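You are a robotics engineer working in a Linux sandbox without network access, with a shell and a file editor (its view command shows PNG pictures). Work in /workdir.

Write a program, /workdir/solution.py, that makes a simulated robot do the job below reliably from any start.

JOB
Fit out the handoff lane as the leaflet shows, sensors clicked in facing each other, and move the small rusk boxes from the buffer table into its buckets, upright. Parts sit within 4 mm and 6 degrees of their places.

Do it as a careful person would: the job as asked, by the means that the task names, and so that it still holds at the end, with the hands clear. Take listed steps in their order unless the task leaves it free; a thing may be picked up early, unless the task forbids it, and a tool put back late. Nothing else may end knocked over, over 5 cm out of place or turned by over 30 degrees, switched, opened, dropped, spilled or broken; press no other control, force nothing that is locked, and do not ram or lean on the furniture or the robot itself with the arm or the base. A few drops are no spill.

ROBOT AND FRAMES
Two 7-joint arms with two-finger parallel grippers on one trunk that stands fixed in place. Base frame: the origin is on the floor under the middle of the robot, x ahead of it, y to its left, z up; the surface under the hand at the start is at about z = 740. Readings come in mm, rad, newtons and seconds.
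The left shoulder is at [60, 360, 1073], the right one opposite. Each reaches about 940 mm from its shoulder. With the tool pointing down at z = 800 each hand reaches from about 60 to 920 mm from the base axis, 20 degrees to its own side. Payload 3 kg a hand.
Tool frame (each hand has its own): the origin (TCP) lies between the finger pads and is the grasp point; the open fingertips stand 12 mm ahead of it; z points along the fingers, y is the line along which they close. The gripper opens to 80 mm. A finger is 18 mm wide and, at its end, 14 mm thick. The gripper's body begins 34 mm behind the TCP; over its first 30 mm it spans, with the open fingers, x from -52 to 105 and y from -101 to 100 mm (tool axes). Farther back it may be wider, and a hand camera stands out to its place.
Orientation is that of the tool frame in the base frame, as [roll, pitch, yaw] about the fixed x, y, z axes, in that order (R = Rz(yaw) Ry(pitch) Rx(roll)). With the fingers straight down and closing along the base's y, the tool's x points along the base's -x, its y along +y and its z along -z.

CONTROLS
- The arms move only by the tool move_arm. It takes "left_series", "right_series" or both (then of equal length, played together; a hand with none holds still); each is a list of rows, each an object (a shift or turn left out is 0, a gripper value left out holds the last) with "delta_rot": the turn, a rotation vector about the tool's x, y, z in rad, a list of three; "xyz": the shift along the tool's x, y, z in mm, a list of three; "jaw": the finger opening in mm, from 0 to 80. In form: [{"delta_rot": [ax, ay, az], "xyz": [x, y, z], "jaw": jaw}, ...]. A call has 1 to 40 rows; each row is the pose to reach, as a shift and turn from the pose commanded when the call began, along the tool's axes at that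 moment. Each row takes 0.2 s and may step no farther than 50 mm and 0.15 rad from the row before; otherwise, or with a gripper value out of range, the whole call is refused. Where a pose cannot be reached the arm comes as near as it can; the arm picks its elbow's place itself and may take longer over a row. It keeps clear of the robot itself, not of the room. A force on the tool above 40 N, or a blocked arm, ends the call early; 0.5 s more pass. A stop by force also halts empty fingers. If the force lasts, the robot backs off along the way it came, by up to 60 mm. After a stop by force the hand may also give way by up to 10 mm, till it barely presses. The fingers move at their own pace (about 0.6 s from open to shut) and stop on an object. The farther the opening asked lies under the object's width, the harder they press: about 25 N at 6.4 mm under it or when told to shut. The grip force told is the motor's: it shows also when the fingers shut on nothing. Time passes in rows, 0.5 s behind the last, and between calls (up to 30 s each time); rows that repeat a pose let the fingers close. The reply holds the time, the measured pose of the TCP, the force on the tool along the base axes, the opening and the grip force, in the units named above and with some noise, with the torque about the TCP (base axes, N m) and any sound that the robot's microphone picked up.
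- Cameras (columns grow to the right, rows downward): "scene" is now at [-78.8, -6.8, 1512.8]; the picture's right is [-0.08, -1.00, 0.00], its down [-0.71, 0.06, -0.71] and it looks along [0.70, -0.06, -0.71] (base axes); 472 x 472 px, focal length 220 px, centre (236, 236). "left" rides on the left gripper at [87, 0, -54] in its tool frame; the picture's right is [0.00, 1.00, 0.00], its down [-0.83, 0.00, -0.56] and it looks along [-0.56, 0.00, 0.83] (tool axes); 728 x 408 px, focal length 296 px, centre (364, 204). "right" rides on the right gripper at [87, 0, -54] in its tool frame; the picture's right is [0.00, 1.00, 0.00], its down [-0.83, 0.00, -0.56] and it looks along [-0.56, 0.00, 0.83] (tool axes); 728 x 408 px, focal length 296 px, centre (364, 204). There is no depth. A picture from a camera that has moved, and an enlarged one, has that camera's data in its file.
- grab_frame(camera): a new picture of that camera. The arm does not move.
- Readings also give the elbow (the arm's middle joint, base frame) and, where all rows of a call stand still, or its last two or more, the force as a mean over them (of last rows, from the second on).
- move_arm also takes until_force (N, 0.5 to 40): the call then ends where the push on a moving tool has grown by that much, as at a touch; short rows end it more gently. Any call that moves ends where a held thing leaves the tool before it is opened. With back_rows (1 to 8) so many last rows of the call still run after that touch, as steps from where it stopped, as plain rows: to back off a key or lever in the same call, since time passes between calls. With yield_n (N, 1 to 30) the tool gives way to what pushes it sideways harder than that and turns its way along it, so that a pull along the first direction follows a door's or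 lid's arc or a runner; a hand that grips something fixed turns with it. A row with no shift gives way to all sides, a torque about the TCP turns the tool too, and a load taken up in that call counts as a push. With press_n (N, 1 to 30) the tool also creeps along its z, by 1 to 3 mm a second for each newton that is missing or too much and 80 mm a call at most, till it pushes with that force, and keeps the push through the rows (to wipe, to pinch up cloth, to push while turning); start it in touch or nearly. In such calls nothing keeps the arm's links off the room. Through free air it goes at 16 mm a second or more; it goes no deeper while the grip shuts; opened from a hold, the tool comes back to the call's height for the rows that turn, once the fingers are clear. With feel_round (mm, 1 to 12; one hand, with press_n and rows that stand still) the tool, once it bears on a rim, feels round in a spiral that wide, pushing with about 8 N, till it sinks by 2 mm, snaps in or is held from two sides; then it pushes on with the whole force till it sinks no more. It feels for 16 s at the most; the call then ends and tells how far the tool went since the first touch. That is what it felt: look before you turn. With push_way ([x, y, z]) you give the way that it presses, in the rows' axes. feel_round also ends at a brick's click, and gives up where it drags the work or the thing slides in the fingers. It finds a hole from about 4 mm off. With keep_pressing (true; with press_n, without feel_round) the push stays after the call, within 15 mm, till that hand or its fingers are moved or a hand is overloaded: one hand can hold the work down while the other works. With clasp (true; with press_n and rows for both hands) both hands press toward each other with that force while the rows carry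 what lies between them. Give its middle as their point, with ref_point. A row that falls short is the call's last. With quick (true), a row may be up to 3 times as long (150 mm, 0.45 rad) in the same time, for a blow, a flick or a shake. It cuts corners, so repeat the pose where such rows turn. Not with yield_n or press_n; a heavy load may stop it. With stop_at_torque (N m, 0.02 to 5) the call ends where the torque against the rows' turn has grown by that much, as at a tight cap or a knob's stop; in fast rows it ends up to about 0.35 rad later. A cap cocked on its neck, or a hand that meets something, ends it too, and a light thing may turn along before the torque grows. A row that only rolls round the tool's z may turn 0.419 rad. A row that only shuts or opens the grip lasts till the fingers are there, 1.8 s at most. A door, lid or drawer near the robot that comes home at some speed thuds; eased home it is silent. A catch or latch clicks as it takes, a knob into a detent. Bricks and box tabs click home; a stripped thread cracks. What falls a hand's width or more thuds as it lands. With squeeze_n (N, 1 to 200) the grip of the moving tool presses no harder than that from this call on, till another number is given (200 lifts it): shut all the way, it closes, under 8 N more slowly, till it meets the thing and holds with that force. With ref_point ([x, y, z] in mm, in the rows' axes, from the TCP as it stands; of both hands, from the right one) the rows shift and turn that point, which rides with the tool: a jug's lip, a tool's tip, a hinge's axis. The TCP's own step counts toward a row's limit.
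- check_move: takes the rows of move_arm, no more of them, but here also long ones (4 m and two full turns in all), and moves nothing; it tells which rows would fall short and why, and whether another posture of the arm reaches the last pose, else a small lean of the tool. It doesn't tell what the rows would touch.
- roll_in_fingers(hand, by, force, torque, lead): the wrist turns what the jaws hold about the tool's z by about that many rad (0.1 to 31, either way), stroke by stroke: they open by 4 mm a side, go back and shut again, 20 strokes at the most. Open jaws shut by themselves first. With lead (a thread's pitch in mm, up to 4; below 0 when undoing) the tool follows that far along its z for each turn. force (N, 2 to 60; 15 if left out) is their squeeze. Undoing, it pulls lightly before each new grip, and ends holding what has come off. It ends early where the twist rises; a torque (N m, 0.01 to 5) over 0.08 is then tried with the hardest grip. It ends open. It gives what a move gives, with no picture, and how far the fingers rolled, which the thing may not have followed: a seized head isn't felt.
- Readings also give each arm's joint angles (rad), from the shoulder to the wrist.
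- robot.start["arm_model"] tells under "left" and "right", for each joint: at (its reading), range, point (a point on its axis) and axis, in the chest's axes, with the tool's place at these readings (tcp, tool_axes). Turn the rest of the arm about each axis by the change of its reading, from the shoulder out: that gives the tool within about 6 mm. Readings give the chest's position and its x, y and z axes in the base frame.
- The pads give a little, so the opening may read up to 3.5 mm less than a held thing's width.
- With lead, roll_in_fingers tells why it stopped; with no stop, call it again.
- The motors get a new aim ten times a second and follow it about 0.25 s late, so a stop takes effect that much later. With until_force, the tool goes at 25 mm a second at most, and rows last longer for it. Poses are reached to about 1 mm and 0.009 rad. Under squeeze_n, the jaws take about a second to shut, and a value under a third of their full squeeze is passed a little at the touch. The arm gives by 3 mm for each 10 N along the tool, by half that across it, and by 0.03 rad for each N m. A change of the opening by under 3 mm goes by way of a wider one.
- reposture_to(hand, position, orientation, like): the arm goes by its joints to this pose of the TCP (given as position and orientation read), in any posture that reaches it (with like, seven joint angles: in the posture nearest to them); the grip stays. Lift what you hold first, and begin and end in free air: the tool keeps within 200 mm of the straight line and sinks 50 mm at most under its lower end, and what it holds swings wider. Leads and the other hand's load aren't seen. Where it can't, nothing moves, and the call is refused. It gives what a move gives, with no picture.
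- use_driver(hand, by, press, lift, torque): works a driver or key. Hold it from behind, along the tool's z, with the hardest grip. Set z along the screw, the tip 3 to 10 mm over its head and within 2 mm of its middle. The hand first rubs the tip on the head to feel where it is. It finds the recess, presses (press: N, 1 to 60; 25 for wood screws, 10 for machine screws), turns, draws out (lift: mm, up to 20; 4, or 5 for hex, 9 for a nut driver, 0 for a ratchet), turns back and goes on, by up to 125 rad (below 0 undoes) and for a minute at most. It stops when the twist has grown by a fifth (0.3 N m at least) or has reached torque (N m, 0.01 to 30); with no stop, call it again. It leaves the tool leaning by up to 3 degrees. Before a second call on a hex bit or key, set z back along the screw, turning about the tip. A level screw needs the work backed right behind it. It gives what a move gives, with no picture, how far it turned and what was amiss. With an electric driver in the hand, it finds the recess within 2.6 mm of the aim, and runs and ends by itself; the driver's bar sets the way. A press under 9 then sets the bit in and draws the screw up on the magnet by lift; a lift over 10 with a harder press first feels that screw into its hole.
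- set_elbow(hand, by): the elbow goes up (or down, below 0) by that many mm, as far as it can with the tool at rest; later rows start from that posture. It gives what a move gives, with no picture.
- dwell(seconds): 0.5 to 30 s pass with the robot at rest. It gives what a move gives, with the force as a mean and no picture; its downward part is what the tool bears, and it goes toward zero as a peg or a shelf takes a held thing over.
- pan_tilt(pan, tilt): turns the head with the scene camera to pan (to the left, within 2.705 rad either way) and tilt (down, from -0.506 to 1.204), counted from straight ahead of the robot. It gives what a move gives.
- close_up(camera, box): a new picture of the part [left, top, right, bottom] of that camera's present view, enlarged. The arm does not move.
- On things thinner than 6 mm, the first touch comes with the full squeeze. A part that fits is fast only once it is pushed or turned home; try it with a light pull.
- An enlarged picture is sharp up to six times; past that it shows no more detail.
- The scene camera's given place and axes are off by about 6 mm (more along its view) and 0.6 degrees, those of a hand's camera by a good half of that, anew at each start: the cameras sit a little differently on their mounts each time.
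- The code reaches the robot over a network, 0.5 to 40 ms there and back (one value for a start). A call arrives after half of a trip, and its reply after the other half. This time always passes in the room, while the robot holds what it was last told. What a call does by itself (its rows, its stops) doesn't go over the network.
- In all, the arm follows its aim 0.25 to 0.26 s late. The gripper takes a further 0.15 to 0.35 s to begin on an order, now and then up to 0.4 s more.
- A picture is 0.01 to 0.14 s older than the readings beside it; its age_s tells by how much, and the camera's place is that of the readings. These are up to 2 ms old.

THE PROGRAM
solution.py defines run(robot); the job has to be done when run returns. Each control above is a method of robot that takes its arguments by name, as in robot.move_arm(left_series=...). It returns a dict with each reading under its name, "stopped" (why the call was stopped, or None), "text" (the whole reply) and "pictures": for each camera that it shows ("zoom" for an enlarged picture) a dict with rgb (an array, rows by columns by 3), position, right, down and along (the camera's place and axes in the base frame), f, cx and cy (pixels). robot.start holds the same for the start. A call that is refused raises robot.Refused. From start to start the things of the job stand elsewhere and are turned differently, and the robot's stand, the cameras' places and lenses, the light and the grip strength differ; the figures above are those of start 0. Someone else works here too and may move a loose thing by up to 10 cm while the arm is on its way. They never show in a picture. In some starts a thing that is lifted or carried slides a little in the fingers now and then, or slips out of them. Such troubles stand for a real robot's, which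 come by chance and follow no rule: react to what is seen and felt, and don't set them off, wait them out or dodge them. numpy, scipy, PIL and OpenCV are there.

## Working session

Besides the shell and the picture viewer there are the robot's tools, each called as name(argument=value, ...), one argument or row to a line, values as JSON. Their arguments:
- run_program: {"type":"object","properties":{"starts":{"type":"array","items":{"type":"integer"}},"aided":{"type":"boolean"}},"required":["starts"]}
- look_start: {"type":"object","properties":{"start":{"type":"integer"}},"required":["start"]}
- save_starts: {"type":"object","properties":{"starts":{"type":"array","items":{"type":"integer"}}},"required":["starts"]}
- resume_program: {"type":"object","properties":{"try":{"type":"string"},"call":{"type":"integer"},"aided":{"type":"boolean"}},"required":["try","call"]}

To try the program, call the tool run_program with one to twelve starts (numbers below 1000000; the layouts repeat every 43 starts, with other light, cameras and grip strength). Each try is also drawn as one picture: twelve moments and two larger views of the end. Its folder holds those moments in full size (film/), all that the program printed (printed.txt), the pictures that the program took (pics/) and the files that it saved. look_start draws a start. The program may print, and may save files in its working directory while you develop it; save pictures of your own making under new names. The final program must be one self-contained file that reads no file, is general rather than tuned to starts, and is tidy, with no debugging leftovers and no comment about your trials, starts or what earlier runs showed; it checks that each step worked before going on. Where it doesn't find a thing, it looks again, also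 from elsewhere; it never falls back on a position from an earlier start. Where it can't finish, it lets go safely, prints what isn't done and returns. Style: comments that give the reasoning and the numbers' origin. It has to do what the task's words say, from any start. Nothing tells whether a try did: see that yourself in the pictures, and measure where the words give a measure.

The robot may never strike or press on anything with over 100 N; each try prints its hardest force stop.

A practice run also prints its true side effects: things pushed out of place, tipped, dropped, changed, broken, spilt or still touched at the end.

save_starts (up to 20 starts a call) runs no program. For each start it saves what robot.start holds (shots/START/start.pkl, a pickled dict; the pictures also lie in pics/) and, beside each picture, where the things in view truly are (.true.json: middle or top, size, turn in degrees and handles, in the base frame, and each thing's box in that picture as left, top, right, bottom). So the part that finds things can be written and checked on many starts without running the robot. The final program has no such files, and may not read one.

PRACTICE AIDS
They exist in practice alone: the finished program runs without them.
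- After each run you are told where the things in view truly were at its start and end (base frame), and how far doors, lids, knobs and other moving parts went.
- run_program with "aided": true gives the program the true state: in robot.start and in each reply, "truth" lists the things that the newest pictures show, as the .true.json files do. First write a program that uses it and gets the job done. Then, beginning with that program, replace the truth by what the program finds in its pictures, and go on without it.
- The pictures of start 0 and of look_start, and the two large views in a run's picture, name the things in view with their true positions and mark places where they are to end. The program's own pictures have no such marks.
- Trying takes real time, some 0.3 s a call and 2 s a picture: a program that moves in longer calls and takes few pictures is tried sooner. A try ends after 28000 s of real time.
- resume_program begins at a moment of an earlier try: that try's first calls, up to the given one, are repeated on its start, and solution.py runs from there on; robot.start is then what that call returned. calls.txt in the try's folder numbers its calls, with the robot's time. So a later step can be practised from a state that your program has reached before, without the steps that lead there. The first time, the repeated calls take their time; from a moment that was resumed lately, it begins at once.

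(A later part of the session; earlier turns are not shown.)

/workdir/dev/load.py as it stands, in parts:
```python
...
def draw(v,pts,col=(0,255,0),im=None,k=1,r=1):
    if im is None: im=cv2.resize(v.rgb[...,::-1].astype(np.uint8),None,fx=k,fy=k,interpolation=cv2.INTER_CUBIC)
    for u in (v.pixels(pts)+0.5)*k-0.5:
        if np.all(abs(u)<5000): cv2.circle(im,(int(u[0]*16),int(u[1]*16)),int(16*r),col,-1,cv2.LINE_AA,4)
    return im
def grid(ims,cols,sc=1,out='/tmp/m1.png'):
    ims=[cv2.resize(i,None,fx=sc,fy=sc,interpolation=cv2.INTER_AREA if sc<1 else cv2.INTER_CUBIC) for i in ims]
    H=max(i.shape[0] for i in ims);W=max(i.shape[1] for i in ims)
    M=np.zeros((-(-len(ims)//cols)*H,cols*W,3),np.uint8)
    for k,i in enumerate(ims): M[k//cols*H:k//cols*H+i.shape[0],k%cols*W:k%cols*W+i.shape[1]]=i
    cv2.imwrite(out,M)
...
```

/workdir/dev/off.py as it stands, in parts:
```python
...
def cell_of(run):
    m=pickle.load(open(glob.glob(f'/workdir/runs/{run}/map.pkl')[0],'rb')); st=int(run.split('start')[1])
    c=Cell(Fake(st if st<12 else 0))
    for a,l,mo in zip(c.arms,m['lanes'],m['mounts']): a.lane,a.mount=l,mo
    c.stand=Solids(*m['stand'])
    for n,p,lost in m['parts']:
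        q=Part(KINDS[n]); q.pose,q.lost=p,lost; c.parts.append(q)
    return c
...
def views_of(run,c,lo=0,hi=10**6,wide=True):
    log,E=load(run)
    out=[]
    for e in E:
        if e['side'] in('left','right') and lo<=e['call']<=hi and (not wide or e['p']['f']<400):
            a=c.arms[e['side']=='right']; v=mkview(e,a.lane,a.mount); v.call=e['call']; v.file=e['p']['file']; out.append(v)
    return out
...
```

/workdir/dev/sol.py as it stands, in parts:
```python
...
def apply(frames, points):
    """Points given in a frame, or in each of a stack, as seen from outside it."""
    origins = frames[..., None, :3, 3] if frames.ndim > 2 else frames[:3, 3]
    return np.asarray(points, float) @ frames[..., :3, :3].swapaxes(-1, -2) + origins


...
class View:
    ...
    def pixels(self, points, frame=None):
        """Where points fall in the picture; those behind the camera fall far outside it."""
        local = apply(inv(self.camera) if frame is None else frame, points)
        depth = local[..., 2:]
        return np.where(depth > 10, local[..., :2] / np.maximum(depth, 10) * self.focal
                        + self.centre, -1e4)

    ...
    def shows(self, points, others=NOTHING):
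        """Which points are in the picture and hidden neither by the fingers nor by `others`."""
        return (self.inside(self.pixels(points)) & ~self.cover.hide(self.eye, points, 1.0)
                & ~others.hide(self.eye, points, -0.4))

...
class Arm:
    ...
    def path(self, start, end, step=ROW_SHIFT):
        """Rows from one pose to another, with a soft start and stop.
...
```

View /tmp/m1.png

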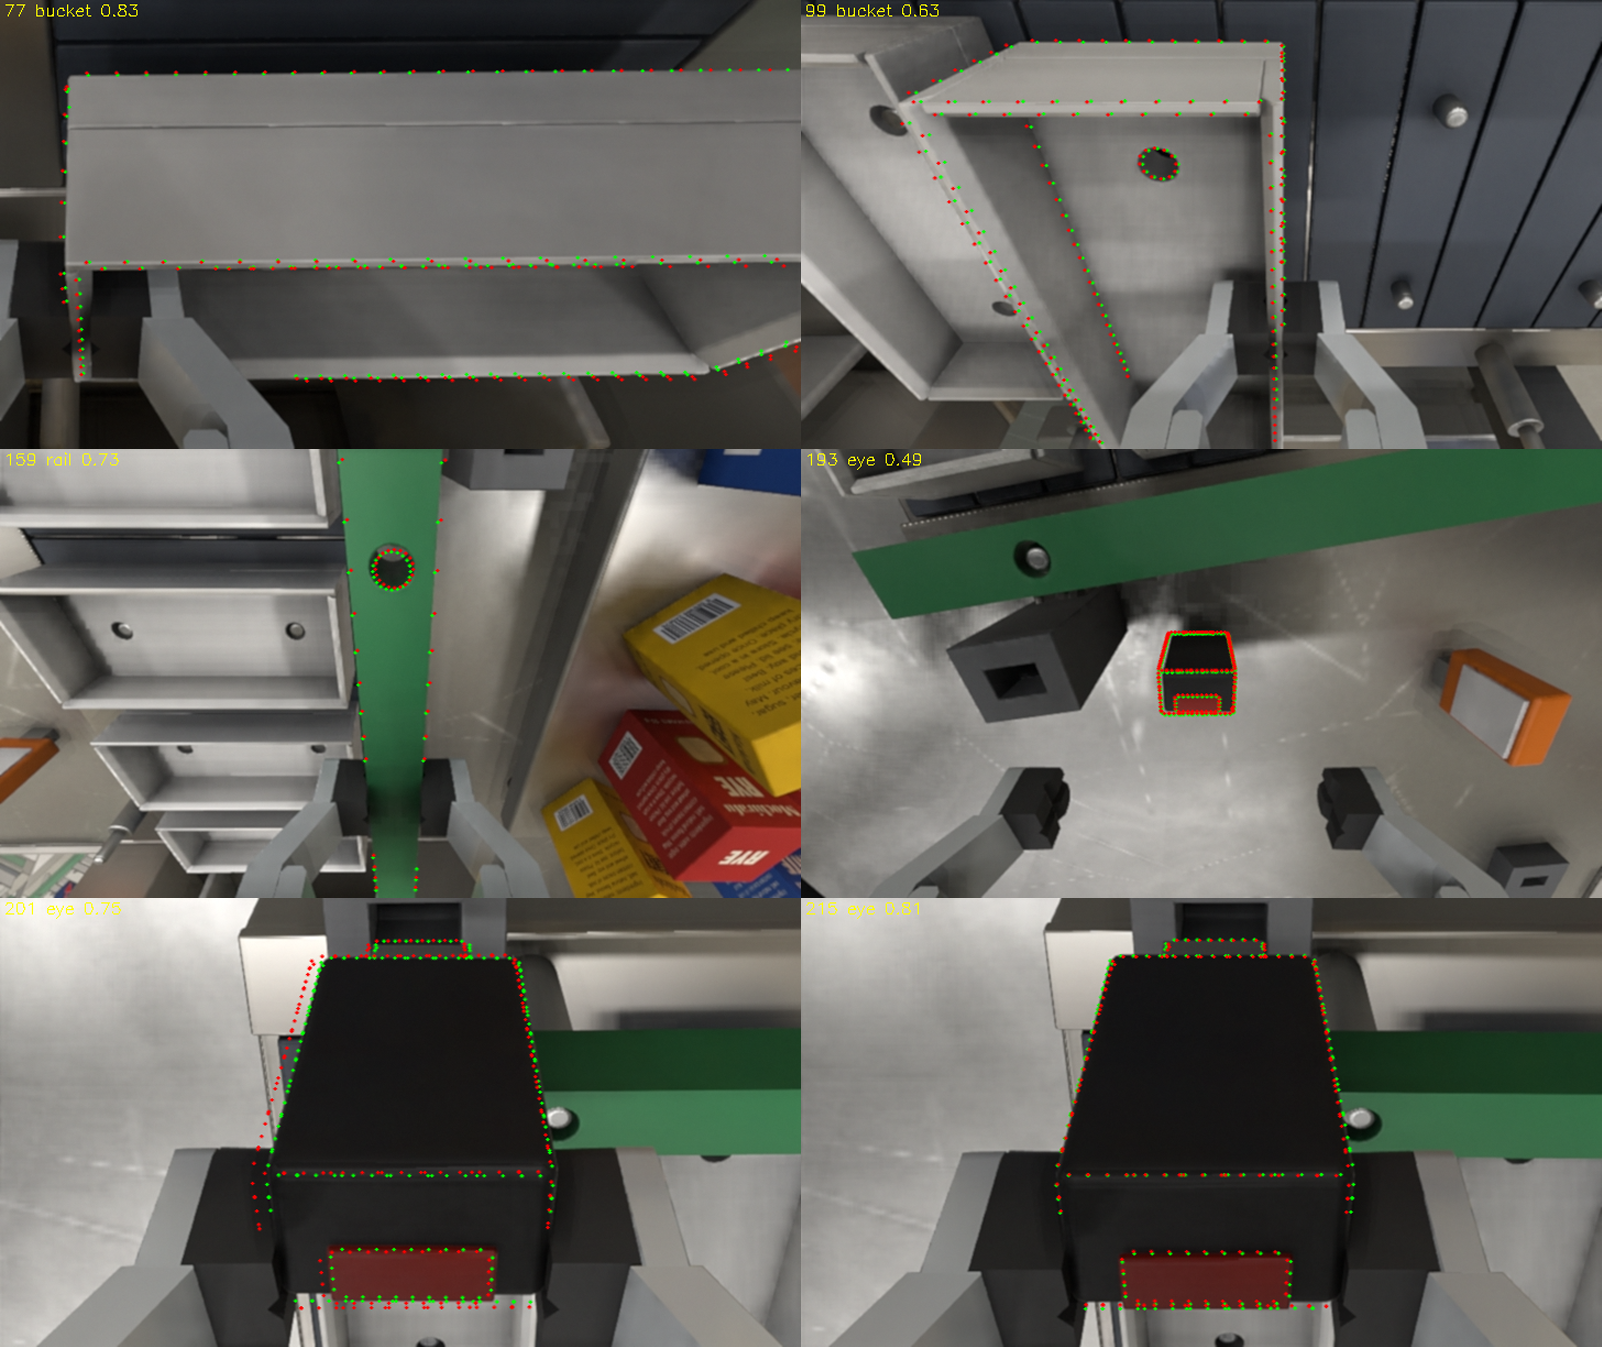

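```bash
cd /workdir && cat > /tmp/t11.py <<'EOF'
import sys; sys.path.insert(0,'/workdir/dev')
from off import *
ims=[]
for r in ['012_start%d'%s for s in (4,5,6,7,9,10,11)]+['013_start0']:
    c=cell_of(r); V=[v for v in views_of(r,c,44,62,False) if v.focal>400]
    for p in c.parts[6:8]:
        for v in V:
            u=v.pixels(apply(p.pose,p.kind.middle)[None])[0]
            if abs(u-v.size/2).max()<60:
                v.rgb=255*(v.rgb/255)**0.6
                pts=apply(p.pose,p.kind.edges[:,0]); pts=pts[v.shows(pts,p.solids)][::2]
                ims.append(draw(v,pts,r=.6)[:,190:540]); 
grid(ims,5,.95)
EOF
python /tmp/t11.py
```

```text
(no output)
```

View /tmp/m1.png

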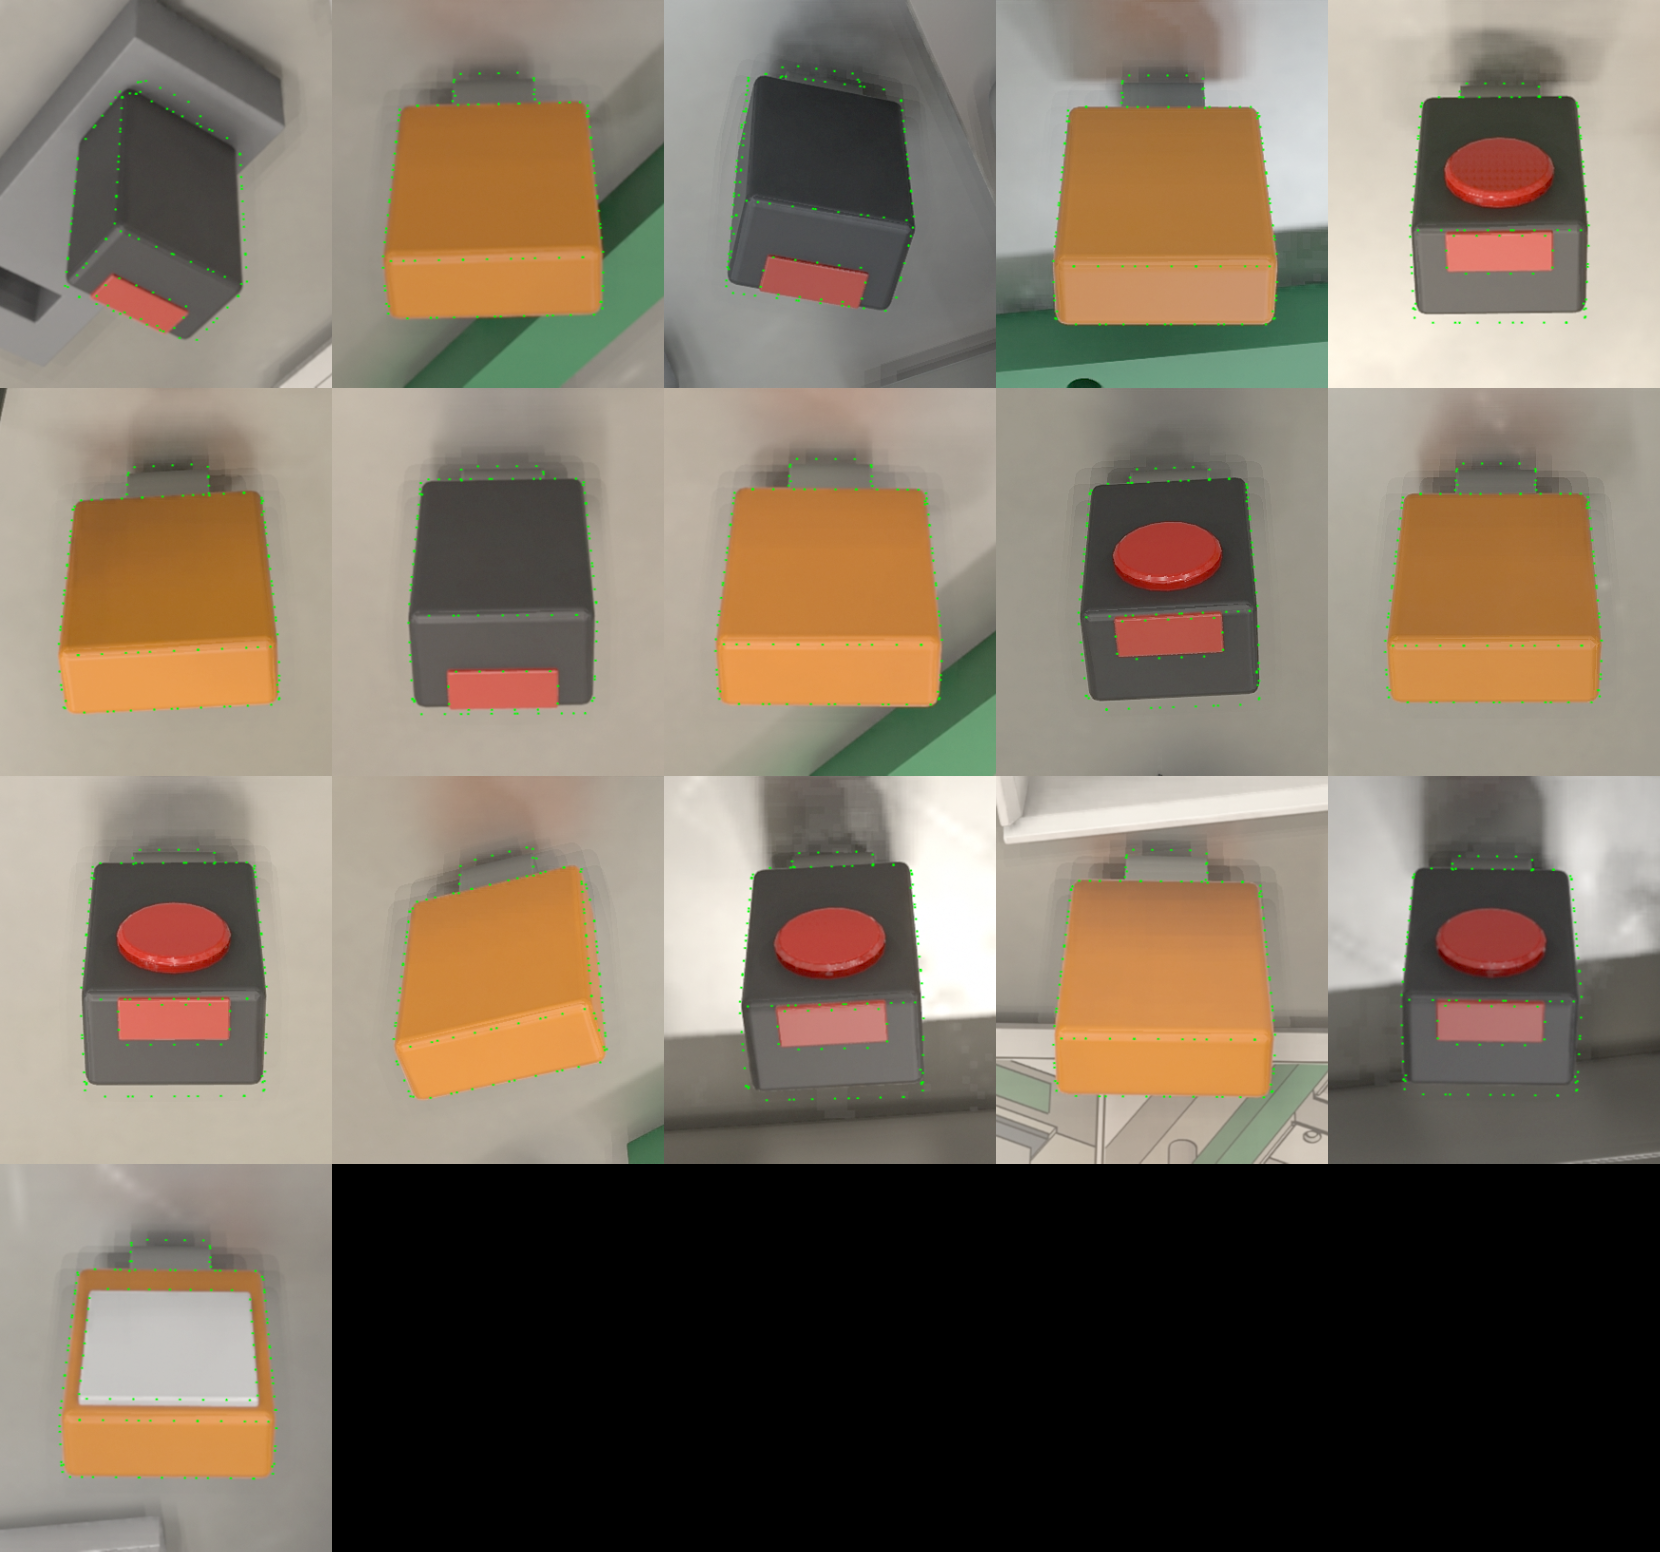

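```bash
cd /workdir && ls -la . src dev runs && wc -l src/*.py && cat src/a_geometry.py src/b_models.py
```

```text
.:
total 104
drwxr-xr-x  8 agent agent  4096 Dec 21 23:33 .
drwxr-xr-x 22 root  root   4096 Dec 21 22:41 ..
drwxr-xr-x  2 agent agent  4096 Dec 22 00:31 dev
drwxr-xr-x  2 agent agent  4096 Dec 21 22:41 pics
drwxr-xr-x 26 agent agent  4096 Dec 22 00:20 runs
drwxr-xr-x 14 agent agent  4096 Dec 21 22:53 shots
-rw-r--r--  1 agent agent 71252 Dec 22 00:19 solution.py
drwxr-xr-x  2 agent agent  4096 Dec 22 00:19 src
drwxr-xr-x  3 agent agent  4096 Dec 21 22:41 start0

dev:
total 164
drwxr-xr-x 2 agent agent  4096 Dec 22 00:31 .
drwxr-xr-x 8 agent agent  4096 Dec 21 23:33 ..
-rw-r--r-- 1 agent agent  1431 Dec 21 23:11 ba0.py
-rw-r--r-- 1 agent agent  2427 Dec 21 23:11 base.py
-rw-r--r-- 1 agent agent   300 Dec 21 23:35 build.py
-rw-r--r-- 1 agent agent  1040 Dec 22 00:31 fits.py
-rw-r--r-- 1 agent agent  6302 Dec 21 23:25 geo.py
-rw-r--r-- 1 agent agent  3024 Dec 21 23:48 load.py
-rw-r--r-- 1 agent agent  1068 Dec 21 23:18 m1.py
-rw-r--r-- 1 agent agent  1820 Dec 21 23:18 m2.py
-rw-r--r-- 1 agent agent  1162 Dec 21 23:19 m3.py
-rw-r--r-- 1 agent agent   590 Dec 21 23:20 m4.py
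-rw-r--r-- 1 agent agent   717 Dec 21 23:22 m5.py
-rw-r--r-- 1 agent agent  2352 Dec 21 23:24 m6.py
-rw-r--r-- 1 agent agent  1641 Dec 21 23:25 m7.py
-rw-r--r-- 1 agent agent  1184 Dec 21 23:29 m8.py
-rw-r--r-- 1 agent agent   680 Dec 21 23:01 mont.py
-rw-r--r-- 1 agent agent  2571 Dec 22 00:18 off.py
-rw-r--r-- 1 agent agent   868 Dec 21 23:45 rec.py
-rw-r--r-- 1 agent agent 68240 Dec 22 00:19 sol.py
-rw-r--r-- 1 agent agent  2185 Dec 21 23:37 x1.py
-rw-r--r-- 1 agent agent  1174 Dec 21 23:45 x2.py
-rw-r--r-- 1 agent agent  1295 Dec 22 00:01 x3.py
-rw-r--r-- 1 agent agent  2140 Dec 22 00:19 x4.py

runs:
total 104
drwxr-xr-x 26 agent agent 4096 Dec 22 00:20 .
drwxr-xr-x  8 agent agent 4096 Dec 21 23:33 ..
drwxr-xr-x  3 agent agent 4096 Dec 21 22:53 002_start1
drwxr-xr-x  4 agent agent 4096 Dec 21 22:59 003_start0
drwxr-xr-x  4 agent agent 4096 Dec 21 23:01 004_start0
drwxr-xr-x  4 agent agent 4096 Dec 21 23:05 005_start0
drwxr-xr-x  4 agent agent 4096 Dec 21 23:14 006_start0
drwxr-xr-x  4 agent agent 4096 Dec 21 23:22 007_start0
drwxr-xr-x  4 agent agent 4096 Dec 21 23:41 008_start0
drwxr-xr-x  4 agent agent 4096 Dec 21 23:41 008_start10
drwxr-xr-x  4 agent agent 4096 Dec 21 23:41 008_start7
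drwxr-xr-x  4 agent agent 4096 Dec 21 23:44 009_start0
drwxr-xr-x  4 agent agent 4096 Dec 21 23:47 010_start0
drwxr-xr-x  4 agent agent 4096 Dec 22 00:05 011_start0
drwxr-xr-x  4 agent agent 4096 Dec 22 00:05 011_start1
drwxr-xr-x  4 agent agent 4096 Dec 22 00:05 011_start2
drwxr-xr-x  4 agent agent 4096 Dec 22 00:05 011_start3
drwxr-xr-x  4 agent agent 4096 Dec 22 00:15 012_start10
drwxr-xr-x  4 agent agent 4096 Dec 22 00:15 012_start11
drwxr-xr-x  4 agent agent 4096 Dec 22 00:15 012_start4
drwxr-xr-x  4 agent agent 4096 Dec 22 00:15 012_start5
drwxr-xr-x  4 agent agent 4096 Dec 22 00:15 012_start6
drwxr-xr-x  4 agent agent 4096 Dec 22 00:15 012_start7
drwxr-xr-x  4 agent agent 4096 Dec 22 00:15 012_start8
drwxr-xr-x  4 agent agent 4096 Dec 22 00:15 012_start9
drwxr-xr-x  4 agent agent 4096 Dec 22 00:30 013_start0

src:
total 96
drwxr-xr-x 2 agent agent  4096 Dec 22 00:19 .
drwxr-xr-x 8 agent agent  4096 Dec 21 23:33 ..
-rw-r--r-- 1 agent agent  5807 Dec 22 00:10 a_geometry.py
-rw-r--r-- 1 agent agent 10746 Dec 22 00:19 b_models.py
-rw-r--r-- 1 agent agent 12558 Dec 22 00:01 c_vision.py
-rw-r--r-- 1 agent agent  8508 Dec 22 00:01 d_arm.py
-rw-r--r-- 1 agent agent  5998 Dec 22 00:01 e_cell.py
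-rw-r--r-- 1 agent agent 10822 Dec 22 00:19 f_survey.py
-rw-r--r-- 1 agent agent  6584 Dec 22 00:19 g_plan.py
-rw-r--r-- 1 agent agent  5793 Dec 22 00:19 h_handle.py
-rw-r--r-- 1 agent agent  1424 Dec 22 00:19 i_job.py
  142 src/a_geometry.py
  207 src/b_models.py
  235 src/c_vision.py
  164 src/d_arm.py
  125 src/e_cell.py
  199 src/f_survey.py
  135 src/g_plan.py
  122 src/h_handle.py
   44 src/i_job.py
 1373 total
"""Fits out the handoff lane as its leaflet shows and fills the buckets with rusk boxes.

The program finds the lane, calibrates both hand cameras on it, reads the leaflet and
maps the loose parts. Then it fills the places one by one in the leaflet's order: it plans
a grip that is free at both ends, looks at the part just before taking it, measures it
in the fingers, sets it down under a force guard and checks it in a picture.

Lengths are in mm and angles in rad. Poses are 4 x 4 matrices (or stacks of them) in the
lane frame: its origin is on the floor under the middle of the belt's studs, x points to
the machine, y to the left and z up.
"""
import itertools
from collections import namedtuple

import cv2
import numpy as np
from numpy.linalg import inv, norm
from scipy.spatial.transform import Rotation

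# --------------------------------------------------------------------------- geometry

X, Y, Z = np.eye(3)
CORNERS = np.array(list(itertools.product((-1.0, 1.0), repeat=3)))


def pose(position=(0, 0, 0), turn=(0, 0, 0)):
    """The pose with this position and rotation vector; either may be a stack."""
    position, turn = np.broadcast_arrays(np.array(position, float), np.array(turn, float))
    poses = np.zeros(position.shape[:-1] + (4, 4))
    matrices = Rotation.from_rotvec(turn.reshape(-1, 3).copy()).as_matrix()
    poses[..., :3, :3] = matrices.reshape(position.shape + (3,))
    poses[..., :3, 3] = position
    poses[..., 3, 3] = 1
    return poses


def raised(frame, by):
    return pose(np.multiply.outer(by, Z)) @ frame


def turn_of(poses):
    """The rotation vector of a pose, or those of a stack."""
    return Rotation.from_matrix(poses[..., :3, :3].copy()).as_rotvec()


def apply(frames, points):
    """Points given in a frame, or in each of a stack, as seen from outside it."""
    origins = frames[..., None, :3, 3] if frames.ndim > 2 else frames[:3, 3]
    return np.asarray(points, float) @ frames[..., :3, :3].swapaxes(-1, -2) + origins


def unit(vectors):
    return vectors / np.maximum(norm(vectors, axis=-1, keepdims=True), 1e-9)


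def dot(a, b):
    return np.sum(a * b, axis=-1)


def wrapped(angle, middle=0.0):
    return (angle - middle + np.pi) % (2 * np.pi) - np.pi + middle


def ramp(value, zero, one):
    """Rises from 0 at `zero` to 1 at `one`; these may come in either order."""
    return np.clip((value - zero) / (one - zero), 0, 1)


class Solids:
    """A set of cuboids, given by their poses and half sizes."""

    def __init__(self, poses, halves):
        self.poses = np.reshape(poses, (-1, 4, 4))
        self.halves = np.reshape(halves, (-1, 3))

    @classmethod
    def spanning(cls, *spans):
        """Cuboids along the axes, each as (x from, to, y from, to, z from, to)."""
        spans = np.array(spans, float).reshape(-1, 3, 2)
        return cls(pose(spans.mean(2)), np.ptp(spans, axis=2) / 2)

    def __add__(self, other):
        return Solids(np.vstack([self.poses, other.poses]), np.vstack([self.halves, other.halves]))

    def moved(self, frames):
        """A copy of the set at each of these poses."""
        frames = np.reshape(frames, (-1, 1, 4, 4))
        return Solids(frames @ self.poses, np.tile(self.halves, (len(frames), 1)))

    def corners(self):
        return apply(self.poses, CORNERS * self.halves[:, None])

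    def bounds(self):
        reach = dot(abs(self.poses[:, :3, :3]), self.halves[:, None])
        return self.poses[:, :3, 3] - reach, self.poses[:, :3, 3] + reach

    def above(self, height):
        """Those cuboids that reach above this height."""
        tall = self.bounds()[1][:, 2] > height
        return Solids(self.poses[tall], self.halves[tall])

    def gaps(self, other, far):
        """Each cuboid's distance from the other set, up to `far`; overlaps count below 0.

        It is the widest gap along the 15 separating axes, so it never overstates.
        """
        (low, high), (other_low, other_high) = self.bounds(), other.bounds()
        near = np.ones((len(low), len(other_low)), bool)
        for k in range(3):
            near &= low[:, k, None] < other_high[:, k] + far
            near &= high[:, k, None] > other_low[:, k] - far
        i, j = np.nonzero(near)
        back = self.poses[i, :3, :3].swapaxes(1, 2)
        theirs = (back @ other.poses[j, :3, :3]).swapaxes(1, 2)
        offset = back @ (other.poses[j, :3, 3] - self.poses[i, :3, 3])[..., None]
        ours = np.broadcast_to(np.eye(3), theirs.shape)
        crossed = np.cross(ours[:, :, None], theirs[:, None]).reshape(-1, 9, 3)
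        crossed[dot(crossed, crossed) < 1e-6] = X
        axes = np.concatenate([ours, theirs, unit(crossed)], axis=1)
        apart = (abs(axes @ offset) - abs(axes) @ self.halves[i, :, None]
                 - abs(axes @ theirs.swapaxes(1, 2)) @ other.halves[j, :, None])
        gaps = np.full(len(low), float(far))
        np.minimum.at(gaps, i, apart.max(axis=(1, 2)))
        return gaps

    def gaps_at(self, frames, other, far=25):
        """The whole set's distance from the other one at each of these poses."""
        gaps = self.moved(frames).gaps(other, far)
        return gaps.reshape(np.shape(frames)[:-2] + (len(self.poses),)).min(-1)

    def hide(self, eye, points, grow=0.0):
        """Which points the cuboids, grown by so much all round, hide from the eye."""
        axes = self.poses[:, :3, :3]
        start = (eye - self.poses[:, None, :3, 3]) @ axes
        rays = (points - eye) @ axes + 1e-9
        halves = self.halves[:, None] + grow
        first, second = (-halves - start) / rays, (halves - start) / rays
        enter, leave = np.minimum(first, second).max(2), np.maximum(first, second).min(2)
        return ((enter < leave) & (enter < 1) & (leave > 0)).any(0)


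NOTHING = Solids(np.zeros((0, 4, 4)), np.zeros((0, 3)))


# ------------------------------------------------------------- the cell and its parts
# The sizes were measured in calibrated hand-camera pictures. The lane, the machine, the
# sensor holder and the buffer table are built onto one bench; the leaflet stands loose.

BENCH, BELT = 740.0, 780.0            # heights; the buffer table is level with the belt
ROWS = (117.0, 39.0, -39.0, -117.0)   # x of the pairs of studs, from the machine end on
RAIL_Y, RAIL_Z = 87.0, 814.0          # the rails lie on the shoulders of four posts
SOCKET_X, SOCKET_Y, SOCKET_Z = -117.0, 122.0, 820.0
TENON = 14.0                          # by so much a sensor's foot goes into its socket
BENCH_AREA = (-445, 400, -695, 695)
BUFFER_AREA = (-162, 162, 188, 450)
LANE_AREA = (-160, 160, -100, 100)
BOX_PITCH = 41.0                      # from box to box in a bucket

STUDS = [(x, y) for x in ROWS for y in (40, -40)]
POSTS = [(x, y) for x in (90, -90) for y in (RAIL_Y, -RAIL_Y)]
SOCKETS = [(SOCKET_X, y) for y in (SOCKET_Y, -SOCKET_Y)]


def column(x, y, half_x, half_y, bottom, top):
    return x - half_x, x + half_x, y - half_y, y + half_y, bottom, top


FIXTURES = Solids.spanning(
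    (*BENCH_AREA, 600, BENCH), (*LANE_AREA, BENCH, BELT), (*BUFFER_AREA, BENCH, BELT),
    (161, 500, -153, 153, BENCH, 1016),       # the machine
    (185, 500, -125, 125, 1016, 1150),        # its film roll
    # the sensor holder, in three blocks with its two slots between them
    *(column(165, y, 20, half, BENCH, 757) for y, half in ((-367, 7), (-410, 24), (-453, 7))),
    *(column(*at, 3.5, 3.5, BELT, 788) for at in STUDS),
    *(column(*at, 7, 7, BELT, RAIL_Z) for at in POSTS),
    *(column(*at, 3, 3, RAIL_Z, 832) for at in POSTS),
    *(column(*at, 17, 14, BENCH, SOCKET_Z - TENON) for at in SOCKETS),
    *(column(x, y + wall, 17, 4.3, BENCH, SOCKET_Z) for x, y in SOCKETS for wall in (9.7, -9.7)))

# The hand behind the fingers, in the tool frame.
PALM = Solids.spanning(
    (-19, 19, -102, 102, -64, -34), (-32, 32, -104, 104, -110, -64),   # gripper body
    (-52, -29, -16, 16, -79, -43),                                     # its plug
    (-46, 46, -46, 46, -300, -107), (-30, 30, -90, 0, -150, -110),     # wrist
    (19, 85, -8, 8, -100, -68),                                        # camera stalk
) + Solids.spanning((-13, 13, -13, 13, -13, 13)).moved(pose((93, 0, -65.5), Y * -0.6))
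CAMERA = pose((86.7, 0, -53.7), Y * -0.5971) @ pose(turn=Z * np.pi / 2)  # as designed
PAD_HALF, PAD_TIP, PAD_HEEL = 9.0, 12.0, -5.0
OPENING = 6.0   # the least by which the fingers open wider than a part, to pass it


def fingers(jaw):
    """Both fingers at this opening: 14 mm thick at the tip, slanting out to 26 mm."""
    tiers = ((PAD_HALF, 16.5, 4, PAD_TIP), (10, 21, -8, 4), (10.5, 26, -34, -8))
    return Solids.spanning(*(
        column(0, side * (jaw + thick) / 2, half, thick / 2, back, front)
        for half, thick, back, front in tiers for side in (1, -1)))


def hand(jaw):
    return PALM + fingers(jaw)


def line(start, end, spacing=5.0):
    """Samples of a straight edge, as pairs of point and direction; corners are left out."""
    start, along = np.array(start, float), np.subtract(end, start)
    count = int(np.clip(norm(along) / spacing, 3, 30))
    points = start + along * (np.arange(count)[:, None] + 0.7) / (count + 0.4)
    return np.stack([points, np.tile(unit(along), (count, 1))], axis=1)


def ring(x, y, z, radius, count=12):
    """Samples of a level circle."""
    turns = pose(turn=np.outer(np.arange(count) * 2 * np.pi / count, Z))
    return np.stack([turns[:, :3, 0] * radius + (x, y, z), turns[:, :3, 1]], axis=1)


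def outline(span, spacing=5.0):
    """Samples of the edges of a cuboid, or of a rectangle where the span is flat."""
    corners = sorted(set(itertools.product(*np.reshape(span, (3, 2)))))
    return np.vstack([line(a, b, spacing) for a, b in itertools.combinations(corners, 2)
                      if np.count_nonzero(np.subtract(a, b)) == 1])


def surface(span, count=4):
    """A grid of points on each face of a cuboid, or on a rectangle where the span is flat."""
    span = np.reshape(span, (3, 2)).astype(float)
    inner = [np.linspace(low, high, 2 * count + 1)[1::2] for low, high in span]
    points = [point for k in range(3) if np.all(np.delete(np.ptp(span, axis=1), k) > 0)
              for point in itertools.product(*inner[:k], span[k], *inner[k + 1:])]
    return np.unique(points, axis=0)


# The lane's edges: the sockets' rims and mouths are sharp; the belt's sides and slat joints
# are only good to half a millimetre.
SOCKET_EDGES = np.vstack([outline(column(*at, *halves, SOCKET_Z, SOCKET_Z), 2)
                          for at in SOCKETS for halves in ((17, 14), (8.5, 5.4))])
LANE_EDGES = np.vstack([SOCKET_EDGES] + [line((-150, y, BELT), (150, y, BELT)) for y in (69, -69)]
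                       + [line((x, -65, BELT), (x, 65, BELT), 14) for x in range(-130, 131, 26)])

# The leaflet leans back by 30 degrees. Its frame lies on the bench under the middle of its
# last panel, FROM ABOVE, which shows the finished lane at a scale of 0.316.
SHEET = pose(turn=Y * np.radians(30))   # the print is this frame's plane x = 0
SHEET_EDGES = np.vstack(
    [outline((0, 0, -59.7, 361.3, 5, 306))]
    + [line((0, y, 14), (0, y, 275)) for y in np.linspace(-49.7, 352.3, 5)]
    + [line((0, -49.7, z), (0, 352.3, z)) for z in (14, 144.5, 275)])
STAND = Solids.spanning((0, 60, -65, 365, 0, 312)).moved(SHEET)


def on_plan(xs, ys):
    """Where the leaflet's plan shows these points of the lane, in the leaflet's frame."""
    return apply(SHEET, [(0, 0.316 * y, 71 + 0.316 * x) for x in xs for y in ys])


class Kind:
    """A kind of part. Its frame has the origin under its middle as it stands upright.

    core: the span of its main cuboid; spans: its whole shape, if that is more
    faces: (axis, span, cost) for each slab that the pads can take between them
    patches: (colour, span) of marks on it
    marks: points of which one must show when it is held, to fix its place in the hand
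    turns: the turns about z that leave it looking the same
    """

    def __init__(self, name, colour, core, faces, spans=None, edges=(), patches=(), marks=None,
                 turns=(0, np.pi)):
        self.name = name
        self.core = Solids.spanning(core)
        self.middle = self.core.poses[0, :3, 3]
        self.solids = Solids.spanning(*(spans or [core]))
        self.edges = np.vstack([outline(core), *edges])
        self.patches = [(colour, core), *patches]
        self.paint = [(shade, surface(span)) for shade, span in self.patches]
        self.marks = np.array([(*mark, 1) for mark in marks or [self.middle]], float)
        self.twins = pose(turn=np.outer(turns, Z))
        self.grips, self.widths, self.costs = map(
            np.concatenate, zip(*(self.grips_on(*face) for face in faces)))
        # How it can rest on each of its sides, with its middle over the origin; upright first.
        sides = pose(turn=np.pi / 2 * np.array([0 * X, X, -X, Y, -Y, 2 * X])) @ pose(-self.middle)
        self.rests = [raised(side, -self.solids.moved(side).bounds()[0][:, 2].min()) for side in sides]

    def grips_on(self, axis, span, cost):
        """Tool poses that hold this slab, with its width and what speaks against each.

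        They come from a grid of points on its face, closer together near the borders, and of
        directions in its plane.
        """
        span = np.reshape(span, (3, 2)).astype(float)
        middle, halves = span.mean(1), np.ptp(span, axis=1) / 2
        inward = np.array([0, 3, 6, 10, 14, 19, 40, 60, 80, 95, 110])
        ticks = [half - inward[inward < half - 2] for half in halves]
        ticks = [np.unique(np.r_[0, tick, -tick]) for tick in ticks]
        ticks[axis] = [0]
        points = middle + np.array(list(itertools.product(*ticks)))
        level = pose(turn=np.outer([(1, 3), (0, 2)][axis], Z * np.pi / 2))
        leans = pose(turn=np.outer(np.radians(np.arange(0, 360, 7.5)), Y))
        tools = (pose(points)[:, None, None] @ level[:, None] @ leans).reshape(-1, 4, 4)

        pads = apply(tools, surface((-PAD_HALF, PAD_HALF, 0, 0, PAD_HEEL, PAD_TIP), 5))
        depth = np.delete(halves - abs(pads - middle), axis, axis=2).min(2)
        cover = (depth > 0).mean(1)
        in_camera = self.marks @ inv(tools @ CAMERA)[:, :3].swapaxes(1, 2)
        in_sight = (abs(in_camera[..., :2]) < in_camera[..., 2:] * (1.1, 0.6)).all(2).any(1)
        usable = (cover > 0.45) & in_sight
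        usable[usable] = hand(2 * halves[axis] + OPENING).gaps_at(tools[usable], self.solids, 3) > 2
        # A pad well inside the face forgives a slide; a grip over the middle does not sag.
        lever = norm((tools[:, :3, 3] - self.middle)[:, :2], axis=1)
        costs = cost + 2 * (1 - cover) + 1.5 * ramp(depth.mean(1), 14, 0) + lever / 40
        return tools[usable], np.full(usable.sum(), 2 * halves[axis]), costs[usable]


def box_kind(colour):
    core = (-24, 24, -20, 20, 0, 75)
    return Kind(colour + " box", colour, core, [(0, core, 0), (1, core, 0)])


def bucket_kind():
    core = (-28.5, 28.5, -65, 65, 0, 33)
    sides = [column(x, 0, 1, 65, 10, 33) for x in (27.5, -27.5)]
    ends = [column(0, y, 28.5, 1, 10, 33) for y in (64, -64)]
    faces = [(0, core, 0)] + [(0, side, 0) for side in sides] + [(1, end, 0) for end in ends]
    edges = [outline(column(0, 0, 26.5, 63, 33, 33)), outline(column(0, 0, 26.5, 63, 10, 10)),
             ring(0, 40, 10, 4.15), ring(0, -40, 10, 4.15)]
    return Kind("bucket", "grey", core, faces, [core[:5] + (10,)] + sides + ends, edges)


def rail_kind():
    core = (-130, 130, -8, 8, 0, 20)
    holes = [(90, 0, 20), (-90, 0, 20)]
    return Kind("rail", "green", core, [(1, core, 0)],
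                edges=[ring(*hole, 3.5, 20) for hole in holes], marks=holes)


def sensor_kind(name, colour, core, front, patches):
    """A sensor looks along its x; `front` is its lens or plate, and it stands on a tenon."""
    tenon = (-5, 5, -8, 8, 0, TENON)
    thickened = (core[0], front[1], *core[2:])
    return Kind(name, colour, core, [(1, core, 0), (0, thickened, 1.5)], [core, front, tenon],
                [outline(tenon, 2), outline(core, 2)] + [outline(span, 2) for _, span in patches],
                patches, turns=(0,))


BOXES = {colour: box_kind(colour) for colour in ("red", "yellow", "blue")}
BUCKET, RAIL = bucket_kind(), rail_kind()
EYE = sensor_kind("eye", "black", (-10, 10, -15, 15, 14, 58), (10, 12, -10, 10, 32.5, 52.5),
                  [("red", (1, 9, -9, 9, 58.2, 58.2))])
REFLECTOR = sensor_kind("reflector", "orange", (-6, 6, -18, 18, 14, 64), (6, 7.5, -15, 15, 24, 60),
                        [("grey", (7.5, 7.5, -15, 15, 24, 60))])
```

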